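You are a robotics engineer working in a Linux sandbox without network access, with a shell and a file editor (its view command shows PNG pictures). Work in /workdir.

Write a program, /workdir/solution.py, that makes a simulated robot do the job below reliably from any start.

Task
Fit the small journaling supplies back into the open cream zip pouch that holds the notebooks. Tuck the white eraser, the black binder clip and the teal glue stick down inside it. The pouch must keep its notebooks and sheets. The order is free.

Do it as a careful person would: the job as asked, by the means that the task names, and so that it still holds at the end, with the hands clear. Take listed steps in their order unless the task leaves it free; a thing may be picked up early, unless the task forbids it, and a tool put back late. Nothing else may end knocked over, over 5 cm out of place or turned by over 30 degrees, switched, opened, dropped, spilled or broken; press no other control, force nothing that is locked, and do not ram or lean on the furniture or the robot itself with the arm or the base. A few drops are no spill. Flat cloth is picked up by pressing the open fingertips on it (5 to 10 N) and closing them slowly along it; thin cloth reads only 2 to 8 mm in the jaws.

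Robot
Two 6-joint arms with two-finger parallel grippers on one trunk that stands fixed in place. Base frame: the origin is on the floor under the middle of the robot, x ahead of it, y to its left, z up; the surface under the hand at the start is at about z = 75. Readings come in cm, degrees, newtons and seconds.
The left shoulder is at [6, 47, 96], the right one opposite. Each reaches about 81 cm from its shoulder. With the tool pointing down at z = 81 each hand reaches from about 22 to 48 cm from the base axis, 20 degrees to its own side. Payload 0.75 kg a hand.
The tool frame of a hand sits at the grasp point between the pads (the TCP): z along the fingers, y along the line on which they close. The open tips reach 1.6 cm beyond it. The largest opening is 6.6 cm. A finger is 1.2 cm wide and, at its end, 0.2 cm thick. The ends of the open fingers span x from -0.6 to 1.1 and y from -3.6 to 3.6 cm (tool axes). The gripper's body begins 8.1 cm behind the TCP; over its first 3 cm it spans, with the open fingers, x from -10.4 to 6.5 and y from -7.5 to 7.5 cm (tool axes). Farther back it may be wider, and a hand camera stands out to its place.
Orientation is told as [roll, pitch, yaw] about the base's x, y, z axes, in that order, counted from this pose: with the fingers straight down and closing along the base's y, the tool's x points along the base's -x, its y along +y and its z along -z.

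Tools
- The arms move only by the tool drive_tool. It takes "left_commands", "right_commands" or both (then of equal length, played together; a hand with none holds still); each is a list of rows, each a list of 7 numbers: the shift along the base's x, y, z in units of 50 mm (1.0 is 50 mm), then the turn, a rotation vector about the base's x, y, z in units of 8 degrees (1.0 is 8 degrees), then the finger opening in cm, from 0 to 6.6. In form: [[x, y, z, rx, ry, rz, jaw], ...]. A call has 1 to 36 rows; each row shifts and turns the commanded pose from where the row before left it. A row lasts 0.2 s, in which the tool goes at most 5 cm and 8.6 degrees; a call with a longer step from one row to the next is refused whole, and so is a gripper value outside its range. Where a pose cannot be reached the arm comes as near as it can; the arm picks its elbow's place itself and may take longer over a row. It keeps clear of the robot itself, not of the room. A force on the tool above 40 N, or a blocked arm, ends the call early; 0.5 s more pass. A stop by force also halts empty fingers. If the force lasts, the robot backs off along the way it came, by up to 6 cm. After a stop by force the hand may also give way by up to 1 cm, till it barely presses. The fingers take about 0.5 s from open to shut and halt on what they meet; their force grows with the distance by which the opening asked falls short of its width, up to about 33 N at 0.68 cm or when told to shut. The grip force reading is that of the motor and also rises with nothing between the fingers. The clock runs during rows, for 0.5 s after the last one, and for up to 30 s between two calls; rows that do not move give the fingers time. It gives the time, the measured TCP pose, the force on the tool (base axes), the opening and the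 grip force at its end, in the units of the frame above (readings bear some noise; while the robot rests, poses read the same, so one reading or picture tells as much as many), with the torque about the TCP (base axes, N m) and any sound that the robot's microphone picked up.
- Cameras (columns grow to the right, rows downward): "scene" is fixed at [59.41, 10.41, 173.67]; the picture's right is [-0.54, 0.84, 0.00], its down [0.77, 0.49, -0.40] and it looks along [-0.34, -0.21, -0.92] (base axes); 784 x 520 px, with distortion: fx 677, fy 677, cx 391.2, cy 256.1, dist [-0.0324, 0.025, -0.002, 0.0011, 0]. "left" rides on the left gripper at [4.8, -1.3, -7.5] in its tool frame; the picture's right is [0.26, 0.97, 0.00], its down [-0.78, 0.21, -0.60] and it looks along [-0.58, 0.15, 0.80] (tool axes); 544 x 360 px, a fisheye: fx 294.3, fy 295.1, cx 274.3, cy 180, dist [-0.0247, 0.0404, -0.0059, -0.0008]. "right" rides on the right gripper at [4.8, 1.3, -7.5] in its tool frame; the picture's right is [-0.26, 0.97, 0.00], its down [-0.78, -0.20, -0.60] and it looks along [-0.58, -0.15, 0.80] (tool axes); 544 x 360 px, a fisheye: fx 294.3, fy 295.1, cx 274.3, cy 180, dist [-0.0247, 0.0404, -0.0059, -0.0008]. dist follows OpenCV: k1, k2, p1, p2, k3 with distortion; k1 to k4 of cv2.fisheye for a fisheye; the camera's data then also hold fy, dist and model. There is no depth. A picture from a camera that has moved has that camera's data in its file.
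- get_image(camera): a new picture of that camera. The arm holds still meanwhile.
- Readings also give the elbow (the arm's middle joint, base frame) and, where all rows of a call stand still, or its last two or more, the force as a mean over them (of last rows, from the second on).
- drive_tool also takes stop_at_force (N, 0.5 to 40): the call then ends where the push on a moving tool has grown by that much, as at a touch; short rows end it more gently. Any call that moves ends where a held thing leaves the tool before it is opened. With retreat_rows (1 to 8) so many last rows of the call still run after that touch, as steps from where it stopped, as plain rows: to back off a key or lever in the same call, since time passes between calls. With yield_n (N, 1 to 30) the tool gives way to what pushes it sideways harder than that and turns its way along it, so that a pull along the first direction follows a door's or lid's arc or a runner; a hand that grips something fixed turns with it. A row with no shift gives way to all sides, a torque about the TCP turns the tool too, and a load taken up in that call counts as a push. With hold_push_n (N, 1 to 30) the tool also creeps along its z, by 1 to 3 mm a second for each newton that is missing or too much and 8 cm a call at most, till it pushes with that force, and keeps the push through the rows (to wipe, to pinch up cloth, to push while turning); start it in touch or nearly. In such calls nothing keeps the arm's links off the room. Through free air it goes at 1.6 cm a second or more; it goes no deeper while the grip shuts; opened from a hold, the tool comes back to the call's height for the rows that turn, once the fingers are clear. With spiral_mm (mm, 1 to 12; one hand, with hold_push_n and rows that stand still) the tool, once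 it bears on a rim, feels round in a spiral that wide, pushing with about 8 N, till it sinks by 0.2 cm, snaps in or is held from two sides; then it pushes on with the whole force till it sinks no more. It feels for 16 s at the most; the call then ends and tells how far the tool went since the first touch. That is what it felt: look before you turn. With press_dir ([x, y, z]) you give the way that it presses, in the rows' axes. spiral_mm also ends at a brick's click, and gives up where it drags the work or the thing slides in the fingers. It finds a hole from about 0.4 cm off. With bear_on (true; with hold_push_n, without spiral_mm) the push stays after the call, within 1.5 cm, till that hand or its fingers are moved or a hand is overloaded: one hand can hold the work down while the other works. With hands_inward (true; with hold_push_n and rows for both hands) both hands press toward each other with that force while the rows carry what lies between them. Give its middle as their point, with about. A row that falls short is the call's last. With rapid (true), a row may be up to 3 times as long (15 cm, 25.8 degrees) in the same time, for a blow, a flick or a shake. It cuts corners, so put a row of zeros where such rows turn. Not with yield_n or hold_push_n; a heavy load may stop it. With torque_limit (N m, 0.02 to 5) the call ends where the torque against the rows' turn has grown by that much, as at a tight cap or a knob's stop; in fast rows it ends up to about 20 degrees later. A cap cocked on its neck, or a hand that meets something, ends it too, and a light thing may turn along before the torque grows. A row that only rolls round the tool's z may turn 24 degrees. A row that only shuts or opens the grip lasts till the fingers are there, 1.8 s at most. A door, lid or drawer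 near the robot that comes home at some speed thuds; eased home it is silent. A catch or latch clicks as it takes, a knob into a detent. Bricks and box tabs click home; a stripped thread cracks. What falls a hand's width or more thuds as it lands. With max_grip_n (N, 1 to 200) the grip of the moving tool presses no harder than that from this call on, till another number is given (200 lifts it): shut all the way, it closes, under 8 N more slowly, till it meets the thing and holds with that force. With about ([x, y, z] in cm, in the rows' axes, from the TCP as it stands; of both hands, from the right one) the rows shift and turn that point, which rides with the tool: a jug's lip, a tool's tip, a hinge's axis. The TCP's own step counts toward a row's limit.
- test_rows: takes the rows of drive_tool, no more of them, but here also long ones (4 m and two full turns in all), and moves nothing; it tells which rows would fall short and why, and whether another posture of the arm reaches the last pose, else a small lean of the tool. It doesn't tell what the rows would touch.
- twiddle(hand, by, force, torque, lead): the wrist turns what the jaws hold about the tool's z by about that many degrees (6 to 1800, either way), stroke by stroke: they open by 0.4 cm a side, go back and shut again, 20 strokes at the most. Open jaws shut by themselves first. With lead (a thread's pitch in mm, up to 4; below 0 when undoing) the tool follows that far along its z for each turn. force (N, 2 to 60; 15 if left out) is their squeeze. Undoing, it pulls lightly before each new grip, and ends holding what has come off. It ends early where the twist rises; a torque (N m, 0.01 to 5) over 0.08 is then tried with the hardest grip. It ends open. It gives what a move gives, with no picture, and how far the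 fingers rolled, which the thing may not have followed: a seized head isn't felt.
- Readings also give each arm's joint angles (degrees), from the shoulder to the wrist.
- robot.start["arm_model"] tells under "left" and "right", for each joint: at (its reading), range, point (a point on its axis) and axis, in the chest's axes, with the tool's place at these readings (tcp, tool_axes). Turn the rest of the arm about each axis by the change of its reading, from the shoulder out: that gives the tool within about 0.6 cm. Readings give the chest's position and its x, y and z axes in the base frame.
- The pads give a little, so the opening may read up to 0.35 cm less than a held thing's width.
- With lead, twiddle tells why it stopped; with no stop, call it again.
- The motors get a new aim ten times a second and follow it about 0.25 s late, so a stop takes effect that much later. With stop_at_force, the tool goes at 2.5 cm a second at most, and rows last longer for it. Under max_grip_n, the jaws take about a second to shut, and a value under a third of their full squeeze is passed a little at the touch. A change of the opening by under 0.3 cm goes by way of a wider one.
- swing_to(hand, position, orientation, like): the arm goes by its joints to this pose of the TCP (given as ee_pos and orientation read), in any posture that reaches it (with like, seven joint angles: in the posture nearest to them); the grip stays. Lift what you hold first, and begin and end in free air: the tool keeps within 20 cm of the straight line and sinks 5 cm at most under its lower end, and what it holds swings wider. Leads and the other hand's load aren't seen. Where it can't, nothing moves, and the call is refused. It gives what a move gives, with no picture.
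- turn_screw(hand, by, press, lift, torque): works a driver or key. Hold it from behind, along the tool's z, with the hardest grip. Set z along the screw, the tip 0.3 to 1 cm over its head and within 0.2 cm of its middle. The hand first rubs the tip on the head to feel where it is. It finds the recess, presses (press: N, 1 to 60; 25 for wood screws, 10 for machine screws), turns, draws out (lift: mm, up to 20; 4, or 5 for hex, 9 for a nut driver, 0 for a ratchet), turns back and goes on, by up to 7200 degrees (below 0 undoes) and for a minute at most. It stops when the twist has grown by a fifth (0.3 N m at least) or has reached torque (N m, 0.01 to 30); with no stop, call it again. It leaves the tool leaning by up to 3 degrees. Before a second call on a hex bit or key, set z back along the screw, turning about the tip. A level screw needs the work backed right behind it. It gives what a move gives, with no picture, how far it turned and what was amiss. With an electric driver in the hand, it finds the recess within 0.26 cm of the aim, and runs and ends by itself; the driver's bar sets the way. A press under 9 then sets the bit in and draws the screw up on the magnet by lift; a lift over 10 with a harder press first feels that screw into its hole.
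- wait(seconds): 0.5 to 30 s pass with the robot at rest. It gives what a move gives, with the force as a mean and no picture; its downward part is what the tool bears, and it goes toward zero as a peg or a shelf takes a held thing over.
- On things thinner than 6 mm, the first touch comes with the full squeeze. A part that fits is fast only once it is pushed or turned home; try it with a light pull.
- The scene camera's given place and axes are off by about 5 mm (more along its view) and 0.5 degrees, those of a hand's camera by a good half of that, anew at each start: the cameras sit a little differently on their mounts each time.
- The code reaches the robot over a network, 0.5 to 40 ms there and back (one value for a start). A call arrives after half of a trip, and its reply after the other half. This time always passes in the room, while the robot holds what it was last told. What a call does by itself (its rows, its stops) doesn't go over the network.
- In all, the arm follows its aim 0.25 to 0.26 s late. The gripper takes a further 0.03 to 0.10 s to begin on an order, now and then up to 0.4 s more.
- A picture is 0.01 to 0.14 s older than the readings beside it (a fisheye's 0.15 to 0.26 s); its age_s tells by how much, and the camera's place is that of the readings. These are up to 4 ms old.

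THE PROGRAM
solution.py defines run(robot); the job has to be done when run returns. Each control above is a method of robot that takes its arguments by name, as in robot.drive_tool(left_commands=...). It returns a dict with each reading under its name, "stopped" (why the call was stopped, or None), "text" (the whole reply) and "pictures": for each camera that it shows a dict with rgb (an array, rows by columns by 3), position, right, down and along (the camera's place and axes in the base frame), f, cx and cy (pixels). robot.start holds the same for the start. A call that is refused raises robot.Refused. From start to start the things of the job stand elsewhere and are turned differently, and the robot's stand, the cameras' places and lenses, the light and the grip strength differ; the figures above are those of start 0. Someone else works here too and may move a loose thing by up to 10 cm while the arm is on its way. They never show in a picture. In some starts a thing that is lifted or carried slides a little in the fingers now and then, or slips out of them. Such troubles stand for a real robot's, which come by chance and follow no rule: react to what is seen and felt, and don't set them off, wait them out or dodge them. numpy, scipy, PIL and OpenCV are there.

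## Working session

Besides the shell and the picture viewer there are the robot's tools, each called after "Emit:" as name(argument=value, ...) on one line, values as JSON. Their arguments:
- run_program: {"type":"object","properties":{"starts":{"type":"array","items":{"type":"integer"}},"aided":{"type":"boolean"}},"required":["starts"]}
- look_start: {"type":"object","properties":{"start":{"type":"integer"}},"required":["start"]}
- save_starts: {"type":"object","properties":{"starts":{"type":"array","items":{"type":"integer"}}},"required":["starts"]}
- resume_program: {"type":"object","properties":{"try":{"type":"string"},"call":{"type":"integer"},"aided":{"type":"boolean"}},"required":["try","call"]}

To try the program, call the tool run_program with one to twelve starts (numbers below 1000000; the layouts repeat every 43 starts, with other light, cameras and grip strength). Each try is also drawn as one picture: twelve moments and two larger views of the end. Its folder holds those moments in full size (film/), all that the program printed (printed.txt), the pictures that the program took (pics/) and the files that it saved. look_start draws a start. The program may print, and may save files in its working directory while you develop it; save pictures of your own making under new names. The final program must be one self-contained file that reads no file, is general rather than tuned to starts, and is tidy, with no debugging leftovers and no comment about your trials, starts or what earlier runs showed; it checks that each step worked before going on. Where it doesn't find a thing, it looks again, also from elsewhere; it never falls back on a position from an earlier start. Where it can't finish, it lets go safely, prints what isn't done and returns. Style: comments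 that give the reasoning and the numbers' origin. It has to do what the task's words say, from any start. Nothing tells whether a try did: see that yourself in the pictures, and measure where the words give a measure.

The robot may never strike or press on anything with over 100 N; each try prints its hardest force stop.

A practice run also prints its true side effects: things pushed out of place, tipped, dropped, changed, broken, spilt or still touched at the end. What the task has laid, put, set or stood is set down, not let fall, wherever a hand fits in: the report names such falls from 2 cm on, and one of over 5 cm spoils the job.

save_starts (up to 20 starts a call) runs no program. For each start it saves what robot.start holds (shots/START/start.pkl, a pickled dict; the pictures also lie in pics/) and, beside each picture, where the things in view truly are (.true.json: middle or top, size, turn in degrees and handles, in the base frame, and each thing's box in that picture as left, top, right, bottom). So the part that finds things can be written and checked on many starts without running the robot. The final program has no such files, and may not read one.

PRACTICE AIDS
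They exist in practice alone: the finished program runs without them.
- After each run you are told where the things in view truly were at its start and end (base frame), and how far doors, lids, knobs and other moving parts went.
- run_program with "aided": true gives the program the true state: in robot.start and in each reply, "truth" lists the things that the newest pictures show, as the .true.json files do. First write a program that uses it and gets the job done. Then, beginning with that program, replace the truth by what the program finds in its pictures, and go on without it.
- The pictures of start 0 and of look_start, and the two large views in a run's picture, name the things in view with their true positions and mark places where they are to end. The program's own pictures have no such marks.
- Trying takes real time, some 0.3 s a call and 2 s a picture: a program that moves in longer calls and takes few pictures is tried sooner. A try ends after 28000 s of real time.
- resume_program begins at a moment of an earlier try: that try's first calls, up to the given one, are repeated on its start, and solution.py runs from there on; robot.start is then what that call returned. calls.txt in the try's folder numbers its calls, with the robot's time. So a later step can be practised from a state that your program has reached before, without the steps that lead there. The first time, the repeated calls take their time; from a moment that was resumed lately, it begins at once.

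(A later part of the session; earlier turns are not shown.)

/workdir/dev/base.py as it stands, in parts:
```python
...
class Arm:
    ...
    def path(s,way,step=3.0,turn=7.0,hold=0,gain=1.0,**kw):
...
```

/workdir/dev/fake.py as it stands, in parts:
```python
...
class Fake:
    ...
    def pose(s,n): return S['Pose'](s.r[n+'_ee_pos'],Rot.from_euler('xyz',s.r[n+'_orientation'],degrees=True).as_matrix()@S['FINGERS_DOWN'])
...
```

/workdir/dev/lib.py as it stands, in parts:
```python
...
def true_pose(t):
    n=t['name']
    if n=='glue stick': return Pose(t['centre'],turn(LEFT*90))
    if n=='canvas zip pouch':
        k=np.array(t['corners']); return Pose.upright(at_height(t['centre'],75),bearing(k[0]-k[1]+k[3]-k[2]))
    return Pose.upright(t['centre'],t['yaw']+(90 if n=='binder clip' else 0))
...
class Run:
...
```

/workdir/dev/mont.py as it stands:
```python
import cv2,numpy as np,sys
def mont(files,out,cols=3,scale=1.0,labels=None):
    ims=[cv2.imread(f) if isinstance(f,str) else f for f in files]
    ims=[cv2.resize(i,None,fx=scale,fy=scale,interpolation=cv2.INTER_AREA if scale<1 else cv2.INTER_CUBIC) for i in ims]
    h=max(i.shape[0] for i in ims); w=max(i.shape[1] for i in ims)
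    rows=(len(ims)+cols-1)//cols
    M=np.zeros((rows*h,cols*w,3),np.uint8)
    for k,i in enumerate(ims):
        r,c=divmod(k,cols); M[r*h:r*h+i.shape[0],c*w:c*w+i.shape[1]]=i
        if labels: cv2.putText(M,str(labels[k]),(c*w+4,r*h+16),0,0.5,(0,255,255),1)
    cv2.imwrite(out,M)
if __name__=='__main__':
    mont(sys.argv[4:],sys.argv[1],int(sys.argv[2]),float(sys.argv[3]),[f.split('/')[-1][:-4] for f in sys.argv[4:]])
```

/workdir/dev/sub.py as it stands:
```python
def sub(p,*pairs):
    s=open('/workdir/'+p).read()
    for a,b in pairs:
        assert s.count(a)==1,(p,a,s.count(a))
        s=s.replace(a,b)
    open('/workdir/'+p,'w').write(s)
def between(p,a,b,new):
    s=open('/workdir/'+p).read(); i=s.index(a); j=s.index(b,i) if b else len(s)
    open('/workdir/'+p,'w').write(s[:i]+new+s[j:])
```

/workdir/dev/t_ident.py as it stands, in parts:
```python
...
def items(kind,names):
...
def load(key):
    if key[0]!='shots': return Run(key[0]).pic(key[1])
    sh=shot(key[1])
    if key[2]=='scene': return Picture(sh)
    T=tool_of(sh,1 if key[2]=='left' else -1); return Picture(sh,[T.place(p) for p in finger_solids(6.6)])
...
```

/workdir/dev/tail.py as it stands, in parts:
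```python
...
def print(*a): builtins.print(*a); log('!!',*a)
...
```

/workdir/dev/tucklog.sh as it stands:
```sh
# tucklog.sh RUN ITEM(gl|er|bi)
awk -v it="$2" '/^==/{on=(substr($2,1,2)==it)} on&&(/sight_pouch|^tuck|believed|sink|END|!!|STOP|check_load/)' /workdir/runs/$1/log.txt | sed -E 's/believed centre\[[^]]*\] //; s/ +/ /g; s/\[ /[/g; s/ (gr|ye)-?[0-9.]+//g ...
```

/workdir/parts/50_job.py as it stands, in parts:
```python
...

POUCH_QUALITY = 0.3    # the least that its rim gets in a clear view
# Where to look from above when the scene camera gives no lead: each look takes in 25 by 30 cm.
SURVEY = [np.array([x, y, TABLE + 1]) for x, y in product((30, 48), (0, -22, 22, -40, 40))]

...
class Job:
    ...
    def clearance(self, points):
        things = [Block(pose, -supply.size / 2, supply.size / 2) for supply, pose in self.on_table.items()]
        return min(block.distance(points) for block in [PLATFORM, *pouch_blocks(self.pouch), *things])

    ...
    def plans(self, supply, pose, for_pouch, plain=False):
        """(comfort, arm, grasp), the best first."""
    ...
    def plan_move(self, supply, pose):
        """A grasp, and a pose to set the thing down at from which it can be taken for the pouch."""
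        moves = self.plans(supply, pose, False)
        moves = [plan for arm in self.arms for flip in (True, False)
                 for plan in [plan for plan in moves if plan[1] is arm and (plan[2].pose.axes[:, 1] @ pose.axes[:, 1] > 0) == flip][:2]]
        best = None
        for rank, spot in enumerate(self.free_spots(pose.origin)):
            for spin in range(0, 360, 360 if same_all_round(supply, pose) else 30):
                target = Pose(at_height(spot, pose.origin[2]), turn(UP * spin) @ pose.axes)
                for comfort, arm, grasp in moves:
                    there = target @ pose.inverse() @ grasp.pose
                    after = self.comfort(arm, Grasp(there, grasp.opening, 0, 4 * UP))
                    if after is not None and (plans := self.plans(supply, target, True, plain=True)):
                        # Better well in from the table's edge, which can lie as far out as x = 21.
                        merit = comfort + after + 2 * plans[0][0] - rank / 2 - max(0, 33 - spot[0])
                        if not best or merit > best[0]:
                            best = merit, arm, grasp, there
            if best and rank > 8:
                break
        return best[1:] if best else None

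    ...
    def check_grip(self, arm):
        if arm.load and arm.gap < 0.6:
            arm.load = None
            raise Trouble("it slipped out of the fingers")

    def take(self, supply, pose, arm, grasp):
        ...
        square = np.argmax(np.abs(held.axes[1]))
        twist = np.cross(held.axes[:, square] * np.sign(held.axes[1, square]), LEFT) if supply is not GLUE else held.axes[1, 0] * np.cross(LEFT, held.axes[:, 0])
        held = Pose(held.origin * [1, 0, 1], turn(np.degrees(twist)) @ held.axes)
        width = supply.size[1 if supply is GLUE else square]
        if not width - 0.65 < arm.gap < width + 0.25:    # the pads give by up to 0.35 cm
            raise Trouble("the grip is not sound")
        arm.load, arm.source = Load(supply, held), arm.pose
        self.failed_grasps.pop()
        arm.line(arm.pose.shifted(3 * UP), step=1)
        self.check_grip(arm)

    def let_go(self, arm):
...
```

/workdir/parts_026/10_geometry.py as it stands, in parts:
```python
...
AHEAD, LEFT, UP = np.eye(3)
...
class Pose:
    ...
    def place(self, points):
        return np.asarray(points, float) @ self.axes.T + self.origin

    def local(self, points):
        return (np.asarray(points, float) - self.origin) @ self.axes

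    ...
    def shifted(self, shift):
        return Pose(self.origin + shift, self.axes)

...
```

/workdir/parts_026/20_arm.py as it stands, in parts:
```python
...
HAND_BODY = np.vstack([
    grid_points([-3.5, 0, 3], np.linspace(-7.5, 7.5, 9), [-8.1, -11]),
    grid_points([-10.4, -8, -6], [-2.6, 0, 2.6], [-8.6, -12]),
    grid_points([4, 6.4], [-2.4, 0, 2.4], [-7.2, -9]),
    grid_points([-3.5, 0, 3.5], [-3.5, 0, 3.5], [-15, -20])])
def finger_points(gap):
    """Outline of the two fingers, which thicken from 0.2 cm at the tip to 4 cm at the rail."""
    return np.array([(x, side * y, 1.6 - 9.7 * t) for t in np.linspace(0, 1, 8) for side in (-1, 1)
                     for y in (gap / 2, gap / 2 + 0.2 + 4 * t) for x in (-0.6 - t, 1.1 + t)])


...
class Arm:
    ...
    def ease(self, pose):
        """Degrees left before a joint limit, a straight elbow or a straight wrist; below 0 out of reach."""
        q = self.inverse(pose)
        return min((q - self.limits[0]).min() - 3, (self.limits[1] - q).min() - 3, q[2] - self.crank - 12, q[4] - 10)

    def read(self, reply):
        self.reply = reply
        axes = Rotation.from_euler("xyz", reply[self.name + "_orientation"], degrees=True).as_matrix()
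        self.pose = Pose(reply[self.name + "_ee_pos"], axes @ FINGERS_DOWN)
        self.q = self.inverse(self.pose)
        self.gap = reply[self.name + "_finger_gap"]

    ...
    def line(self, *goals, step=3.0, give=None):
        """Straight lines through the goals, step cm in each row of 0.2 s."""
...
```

View /workdir/view/m.png

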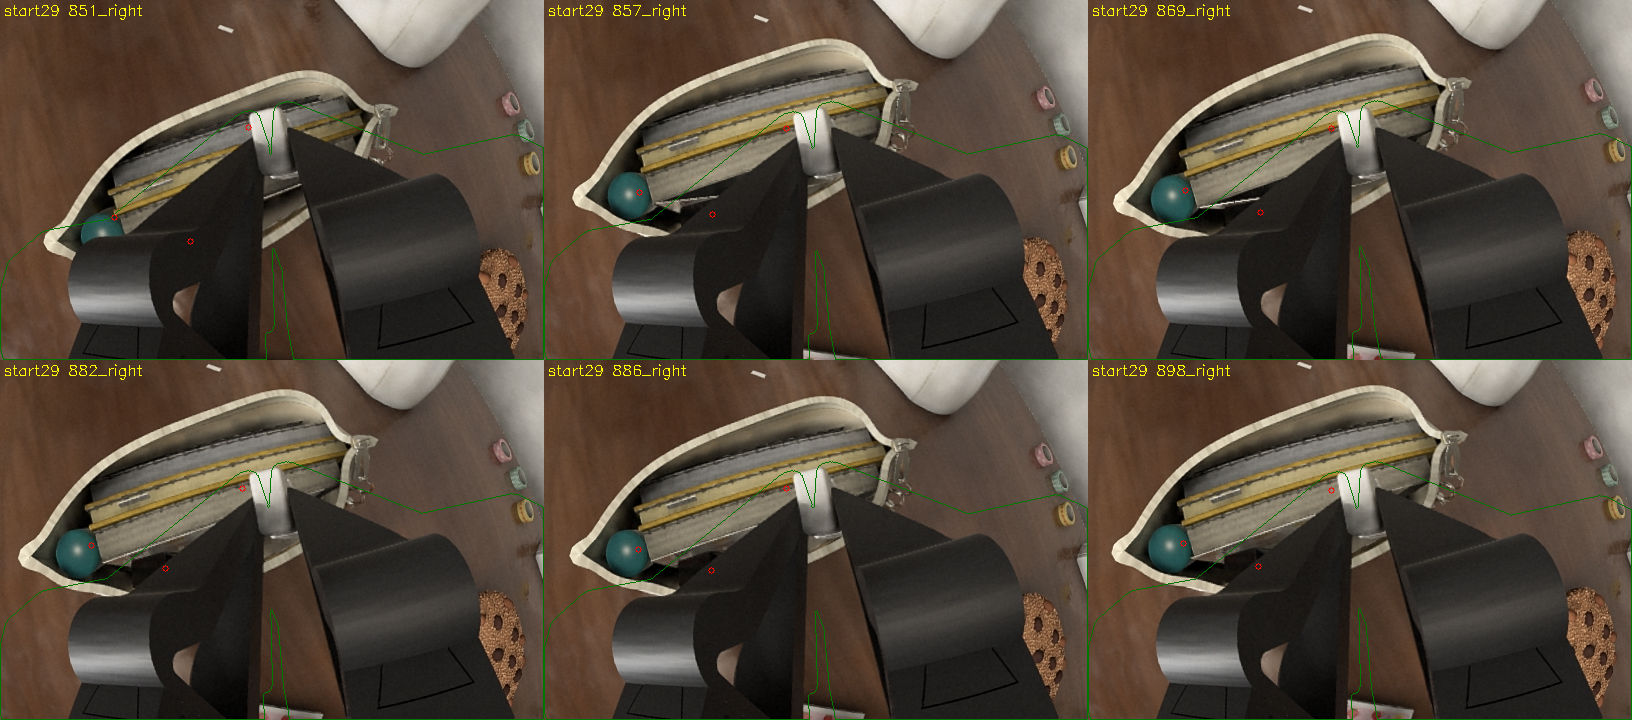

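```bash
cd /workdir && cat > dev/t_card.py <<'E'
exec(open('/workdir/dev/lib.py').read())
import os
np.set_printoptions(suppress=True,precision=1,linewidth=200)
for pat in sys.argv[1:]:
  for d in sorted(glob.glob(f'/workdir/runs/{pat}*')):
    run=Run(os.path.basename(d)); tp=[r['truth']['canvas zip pouch'] for r in run.pics.values() if 'canvas zip pouch' in r['truth']]
    P=true_pose(tp[0]); out=''
    for n in ('kraft card','sticker sheet'):
        ts=[(k,r['truth'][n]) for k,r in run.pics.items() if n in r['truth'] and r['truth'][n].get('corners')]
        if not ts: continue
        k,t=ts[-1]; c=P.local(t['corners']); c=c[np.argsort(-c[:,2])[:2]]+[0,0,75]; c=c[np.argsort(c[:,0])]
        low=min(np.sort(np.array(t['corners'])[:,2])[2] for k,t in ts)
        out+=f' {n[:2]} {k[:3]}/{list(run.pics)[-1][:3]} {c[0]}{c[1]} low {low}'
    print(run.name,out)
E
python dev/t_card.py 027 026 025; for s in 34 37 39 40 48 69 71; do echo "-- $s"; sh dev/tucklog.sh 027_start$s er | grep -v "sight_pouch\|check_load" | tail -7| cut -c1-110; done
```

```text
027_start34  kr 313/315 [-4.3 -3.9 82.1][ 4.7 -4.3 80.6] low 79.3 st 313/315 [-6.4 -2.3 85.9][ 5.9 -2.2 85.9] low 81.9
027_start37  kr 296/298 [-4.2 -4.3 84.8][ 4.9 -4.  80.7] low 77.9 st 296/298 [-6.1 -2.3 85.9][ 6.  -2.2 85.9] low 80.5
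027_start39  kr 330/332 [-4.3 -4.6 86.2][ 4.8 -4.2 80.8] low 79.4 st 330/332 [-6.  -4.4 85.8][ 6.1 -3.2 85.9] low 81.9
027_start40  kr 336/338 [-4.6 -4.1 86.2][ 4.6 -3.8 79.6] low 79.4 st 336/338 [-6.3 -2.2 85.9][ 5.9 -2.2 75.1] low 75.1
027_start44  kr 388/394 [-4.5 -4.7 86.2][ 4.4 -3.2 82.1] low 79.3 st 388/394 [-6.5 -4.6 86.1][ 5.2 -3.  81. ] low 80.5
027_start48  kr 312/314 [-4.8 -4.2 84.8][ 4.3 -3.8 79.4] low 79.4 st 312/314 [-6.7 -2.2 85.9][ 5.5 -2.2 85.9] low 85.9
027_start69  kr 360/362 [-4.8 -3.8 83.5][ 4.3 -3.4 79.5] low 79.5 st 360/362 [-6.5 -2.1 85.9][ 5.7 -1.8 85.9] low 76.5
027_start71  kr 360/362 [-4.4 -3.8 83.5][ 4.6 -3.6 79.3] low 79.3 st 360/362 [-6.  -3.5 83.4][ 5.5 -2.9 86.2] low 77.8
026_start21  kr 810/816 [-4.1 -5.1 86. ][ 5.1 -4.1 80.6] low 79.8 st 810/816 [-6.5 -2.5 85.9][ 5.7 -2.4 85.9] low 80.5
026_start25  kr 646/648 [-5.3 -3.6 86.3][-5.3 -3.6 86.3] low 75.5 st 646/648 [-6.9 -3.5 86.2][ 4.6 -2.6 86.2] low 77.9
026_start29  kr 938/940 [-4.5 -6.9 83.1][ 4.5 -5.9 80.7] low 79.5 st 938/940 [-7.2 -4.2 85.8][ 5.  -4.3 86. ] low 80.6
026_start30  kr 695/697 [-4.7 -5.4 86.1][ 4.3 -4.2 83.6] low 83.6 st 695/697 [-6.6 -5.  85.7][ 5.7 -3.8 82. ] low 81.5
026_start32  kr 648/650 [-4.1 -4.9 86.1][ 5.  -4.3 80.7] low 79.8 st 648/650 [-6.3 -2.5 85.9][ 5.9 -2.5 85.9] low 77.8
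026_start33  kr 561/563 [ 4.5 -4.4 80.5][ 4.8 -3.5 86. ] low 77.9 st 561/563 [-6.6 -2.5 85.9][-6.6 -2.5 85.9] low 81.9
026_start36  kr 277/279 [-4.6 -4.1 82. ][ 4.5 -4.1 79.4] low 79.3 st 277/279 [-6.8 -2.2 85.9][-6.8 -2.2 85.9] low 79.2
026_start38  kr 656/658 [-3.9 -2.2 86.1][ 5.  -2.7 86.2] low 79.3 st 656/658 [-6.4 -2.  85.9][ 5.8 -2.3 85.9] low 80.7
025_start16  kr 289/301 [-3.9 -4.5 82. ][ 5.1 -3.9 80.7] low 80.6 st 299/301 [-5.6 -2.3 85.9][ 6.5 -2.1 85.9] low 85.6
025_start20  kr 292/294 [-4.2 -4.8 84.8][ 4.8 -4.6 80.5] low 79.3 st 292/294 [-6.2 -2.5 85.9][ 6.  -2.3 85.9] low 80.5
025_start21  kr 244/244 [-4.6 -4.8 86.2][ 4.3 -3.6 86.3] low 79.3 st 244/244 [-6.2 -4.3 84.7][ 5.3 -3.2 83.4] low 83.2
025_start23  kr 426/428 [-3.9 -4.6 84.9][ 4.9 -4.5 80.5] low 80.5 st 426/428 [-6.  -2.7 85.9][ 6.2 -2.4 84.6] low 79.2
025_start24  kr 321/323 [-4.5 -4.6 86.2][ 4.4 -4.4 80.6] low 79.3 st 321/323 [-6.6 -2.2 85.9][ 5.6 -2.1 85.9] low 81.9
025_start27  kr 305/307 [-4.4 -4.2 83.4][ 4.6 -4.4 80.6] low 79.3 st 305/307 [-6.2 -2.4 84.6][ 6.  -2.3 85.9] low 83.2
025_start29  kr 424/426 [-4.1 -4.3 85. ][ 4.4 -2.3 84.9] low 80.7 st 413/426 [-6.5 -1.9 85.9][ 5.7 -2.  85.9] low 84.6
025_start41  kr 278/280 [-4.1 -4.1 83.4][ 4.9 -4.  80.6] low 79.3 st 278/280 [-6.1 -2.3 85.9][ 6.1 -2.1 85.9] low 80.6
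-- 34
 foot[2.1 -0.1 88.3] | er[2.7 -0. 91. ] t86 [87.8, 94.2] kr-2.7
hit> foot[1.9 -0.5 86.3] | er[2.7 -0.4 89. ] t85 [85.9, 92.2] kr-2.7
 foot[1.9 -0.6 86.3] | er[2.6 -0.5 89.1] t85 [85.9, 92.2] kr-2.7
 foot[2.2 -3.3 86.5] | er[2.5 -3.2 89.2] t87 [86.0, 92.4] kr-3.3
FREE> foot[2. -3.7 85.2] | er[2.4 -3.5 87.9] t86 [84.8, 91.1] kr-3.6
FREE> foot[2.1 -3.2 82.2] | er[2.3 -3.1 85. ] t87 [81.8, 88.1] kr-3.7
 END gl[-8.1 0.1 80.8] t4 [75.9, 85.8] | er[4.7 -2.9 78.8] t90 [75.8, 81.9] | bi[-30.8 -15.7 75.8] t0 [75.0, 7
-- 37
 foot[2.2 -0.2 88.2] | er[1.5 -0.4 91.6] t95 [88.3, 94.9] kr-2.7
hit> foot[2.1 -0.5 85.7] | er[1.5 -0.7 89.1] t93 [85.8, 92.4] kr-2.8
 foot[1.9 -0.6 85.8] | er[1.4 -0.7 89.2] t93 [85.9, 92.5] kr-2.7
 foot[2.2 -3.2 85.8] | er[1.9 -3.4 89.3] t95 [85.9, 92.6] kr-3.2
FREE> foot[2. -3.3 84.6] | er[1.7 -3.5 88.1] t95 [84.8, 91.4] kr-3.4
FREE> foot[2.4 -3.3 81.7] | er[2.1 -3.4 85.2] t95 [81.9, 88.5] kr-3.9
 END gl[-7.9 -0.7 81. ] t4 [76.0, 86.0] | er[4.8 -2.9 78.7] t91 [75.8, 81.6] | bi[-21.3 -20.9 75.8] t0 [75.0, 
-- 39
 foot[2.2 -0.3 88.1] | er[1.8 -0.8 91.6] t90 [88.3, 94.9] kr-2.8
hit> foot[2.1 -0.6 85.6] | er[1.8 -1.1 89.2] t89 [85.9, 92.4] kr-2.8
 foot[2.1 -0.8 85.9] | er[1.9 -1.2 89.4] t89 [86.1, 92.7] kr-2.8
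 foot[2.4 -3.2 85.7] | er[1.9 -3.6 89.3] t91 [86.0, 92.6] kr-3.4
FREE> foot[2.3 -3.3 84.5] | er[1.8 -3.7 88.1] t91 [84.8, 91.4] kr-3.7
FREE> foot[2.2 -3.3 81.8] | er[1.7 -3.7 85.5] t91 [82.2, 88.8] kr-4.0
 END gl[-7.9 -0.4 80.8] t6 [75.8, 85.8] | er[2. -3.1 79.7] t90 [76.5, 82.8] | bi[-15.8 -9.3 75.8] t0 [75.0, 76
-- 40
 foot[2.2 -0.1 88.1] | er[0.9 -0.7 91.8] t91 [88.5, 95.1] kr-2.6
hit> foot[2. -0.5 85.4] | er[0.7 -1. 89.2] t89 [85.9, 92.5] kr-2.7
 foot[1.9 -0.6 85.5] | er[0.7 -1.1 89.2] t89 [85.9, 92.5] kr-2.6
 foot[2.3 -3.1 85.4] | er[0.7 -3.5 89.1] t91 [85.8, 92.3] kr-3.5
FREE> foot[2. -3.4 84.1] | er[0.4 -3.8 87.8] t90 [84.6, 91.1] kr-3.7
FREE> foot[2.6 -3.2 81.2] | er[0.9 -3.5 85. ] t91 [81.7, 88.3] kr-4.0
 END gl[-7.9 -0.3 80.8] t9 [75.7, 85.9] | er[1. -3. 79.2] t93 [76.1, 82.3] | bi[-30. -24.1 75.8] t0 [75.0, 76.
-- 48
 foot[2.2 -0.3 88.1] | er[0. 0.5 90.8] t86 [87.5, 94.1] kr-2.6
hit> foot[2. -0.5 86.4] | er[-0.1 0.3 89.2] t85 [85.9, 92.5] kr-2.7
 foot[1.9 -0.6 86.4] | er[-0.2 0.2 89.3] t84 [85.9, 92.6] kr-2.7
 foot[2. -3.4 86.6] | er[-0.2 -2.8 89.2] t85 [85.9, 92.6] kr-3.1
FREE> foot[1.7 -3.6 85.4] | er[-0.4 -3. 88. ] t85 [84.7, 91.3] kr-3.4
FREE> foot[2.1 -3.5 82.4] | er[-0.2 -2.9 85. ] t85 [81.7, 88.3] kr-3.5
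 END gl[-8.4 -0. 80.8] t5 [75.8, 85.8] | er[0.5 -2.9 79.3] t91 [76.1, 82.4] | bi[-40.1 -15.8 75.8] t0 [75.0, 7
-- 69
 foot[2.2 -0.4 88.2] | er[2.4 -0.3 91.4] t88 [88.2, 94.5]
hit> foot[2. -0.2 85.8] | er[2.3 -0.3 89. ] t86 [85.9, 92.1] kr-2.7
 foot[1.8 0.1 86.3] | er[2.1 -0. 89.4] t86 [86.3, 92.6] kr-2.7
 foot[2.2 -3.3 85.8] | er[2.4 -3.3 89. ] t88 [85.9, 92.2]
FREE> foot[2.1 -3.4 84.6] | er[2.2 -3.5 87.9] t88 [84.7, 91.0]
FREE> foot[2.2 -3.3 81.9] | er[2.2 -3.3 85.2] t88 [82.0, 88.3] kr-3.5
 END gl[-8.3 0.5 80.8] t0 [76.0, 85.7] | er[5.1 -2.5 76.2] t90 [75.1, 77.3] | bi[-29. -36. 75.8] t0 [75.0, 76.
-- 71
 foot[1.9 -3.3 86.1] | er[1.7 -2.6 89.1] t89 [85.9, 92.4] kr-3.0
hit> foot[1.8 -3.4 85.5] | er[1.7 -2.7 88.6] t89 [85.4, 91.9] kr-3.1
 foot[1.9 -3.4 86.1] | er[1.8 -2.7 89.2] t88 [85.9, 92.5] kr-2.9
 foot[2.1 -3.6 85.7] | er[1.9 -2.9 88.8] t89 [85.5, 92.1] kr-3.1
FREE> foot[1.7 -3.5 84.1] | er[1.6 -2.8 87.2] t89 [83.9, 90.5] kr-3.3
FREE> foot[2. -3.7 82. ] | er[1.8 -3. 85.1] t89 [81.8, 88.4] kr-3.4
 END gl[-8.2 -0.1 81. ] t3 [76.1, 86.0] | er[0.5 -2.9 79.4] t90 [76.8, 81.9] | bi[-18.6 -10.5 75.8] t0 [75.0, 
```

```bash
cd /workdir && cat > /tmp/ed.py <<'E'
exec(open('/workdir/dev/sub.py').read())
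sub('parts/50_job.py',
('''SURVEY = [''','''SURVEY = ['''),
('''POUCH_QUALITY = 0.3    # the least that its rim gets in a clear view
''','''POUCH_QUALITY = 0.3    # the least that its rim gets in a clear view
WELL_IN = 32    # the table's edge can lie as far out as x = 21, with a gap to the floor behind it
'''),
('''                        # Better well in from the table's edge, which can lie as far out as x = 21.
                        merit = comfort + after + 2 * plans[0][0] - rank / 2 - max(0, 33 - spot[0])
''','''                        merit = comfort + after + 2 * plans[0][0] - rank / 2 - max(0, WELL_IN - spot[0])
'''),
('''        arm.line(arm.pose.shifted(3 * UP), step=1)
        self.check_grip(arm)
''','''        self.lift(arm)

    def lift(self, arm):
        """Off the table and, if there is room, in from its edge before the hand goes any higher."""
        outline = arm.pose.place(np.vstack([HAND_BODY, finger_points(arm.gap), arm.load.corners])) + 3 * UP
        shift = 0 * AHEAD
        while (arm.pose.place(arm.load.pose.origin) + shift)[0] < WELL_IN:
            if self.clearance(outline + shift + AHEAD) < 0.6 or arm.ease(arm.pose.shifted(shift + AHEAD + 3 * UP)) < 0:
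                break
            shift += AHEAD
        arm.line(arm.pose.shifted(1.5 * UP), arm.pose.shifted(3 * UP + shift), step=1)
        self.check_grip(arm)
'''))
E
python /tmp/ed.py && sh build.sh && python -c "import solution" && cp -r parts parts_028
```

```text
(no output)
```

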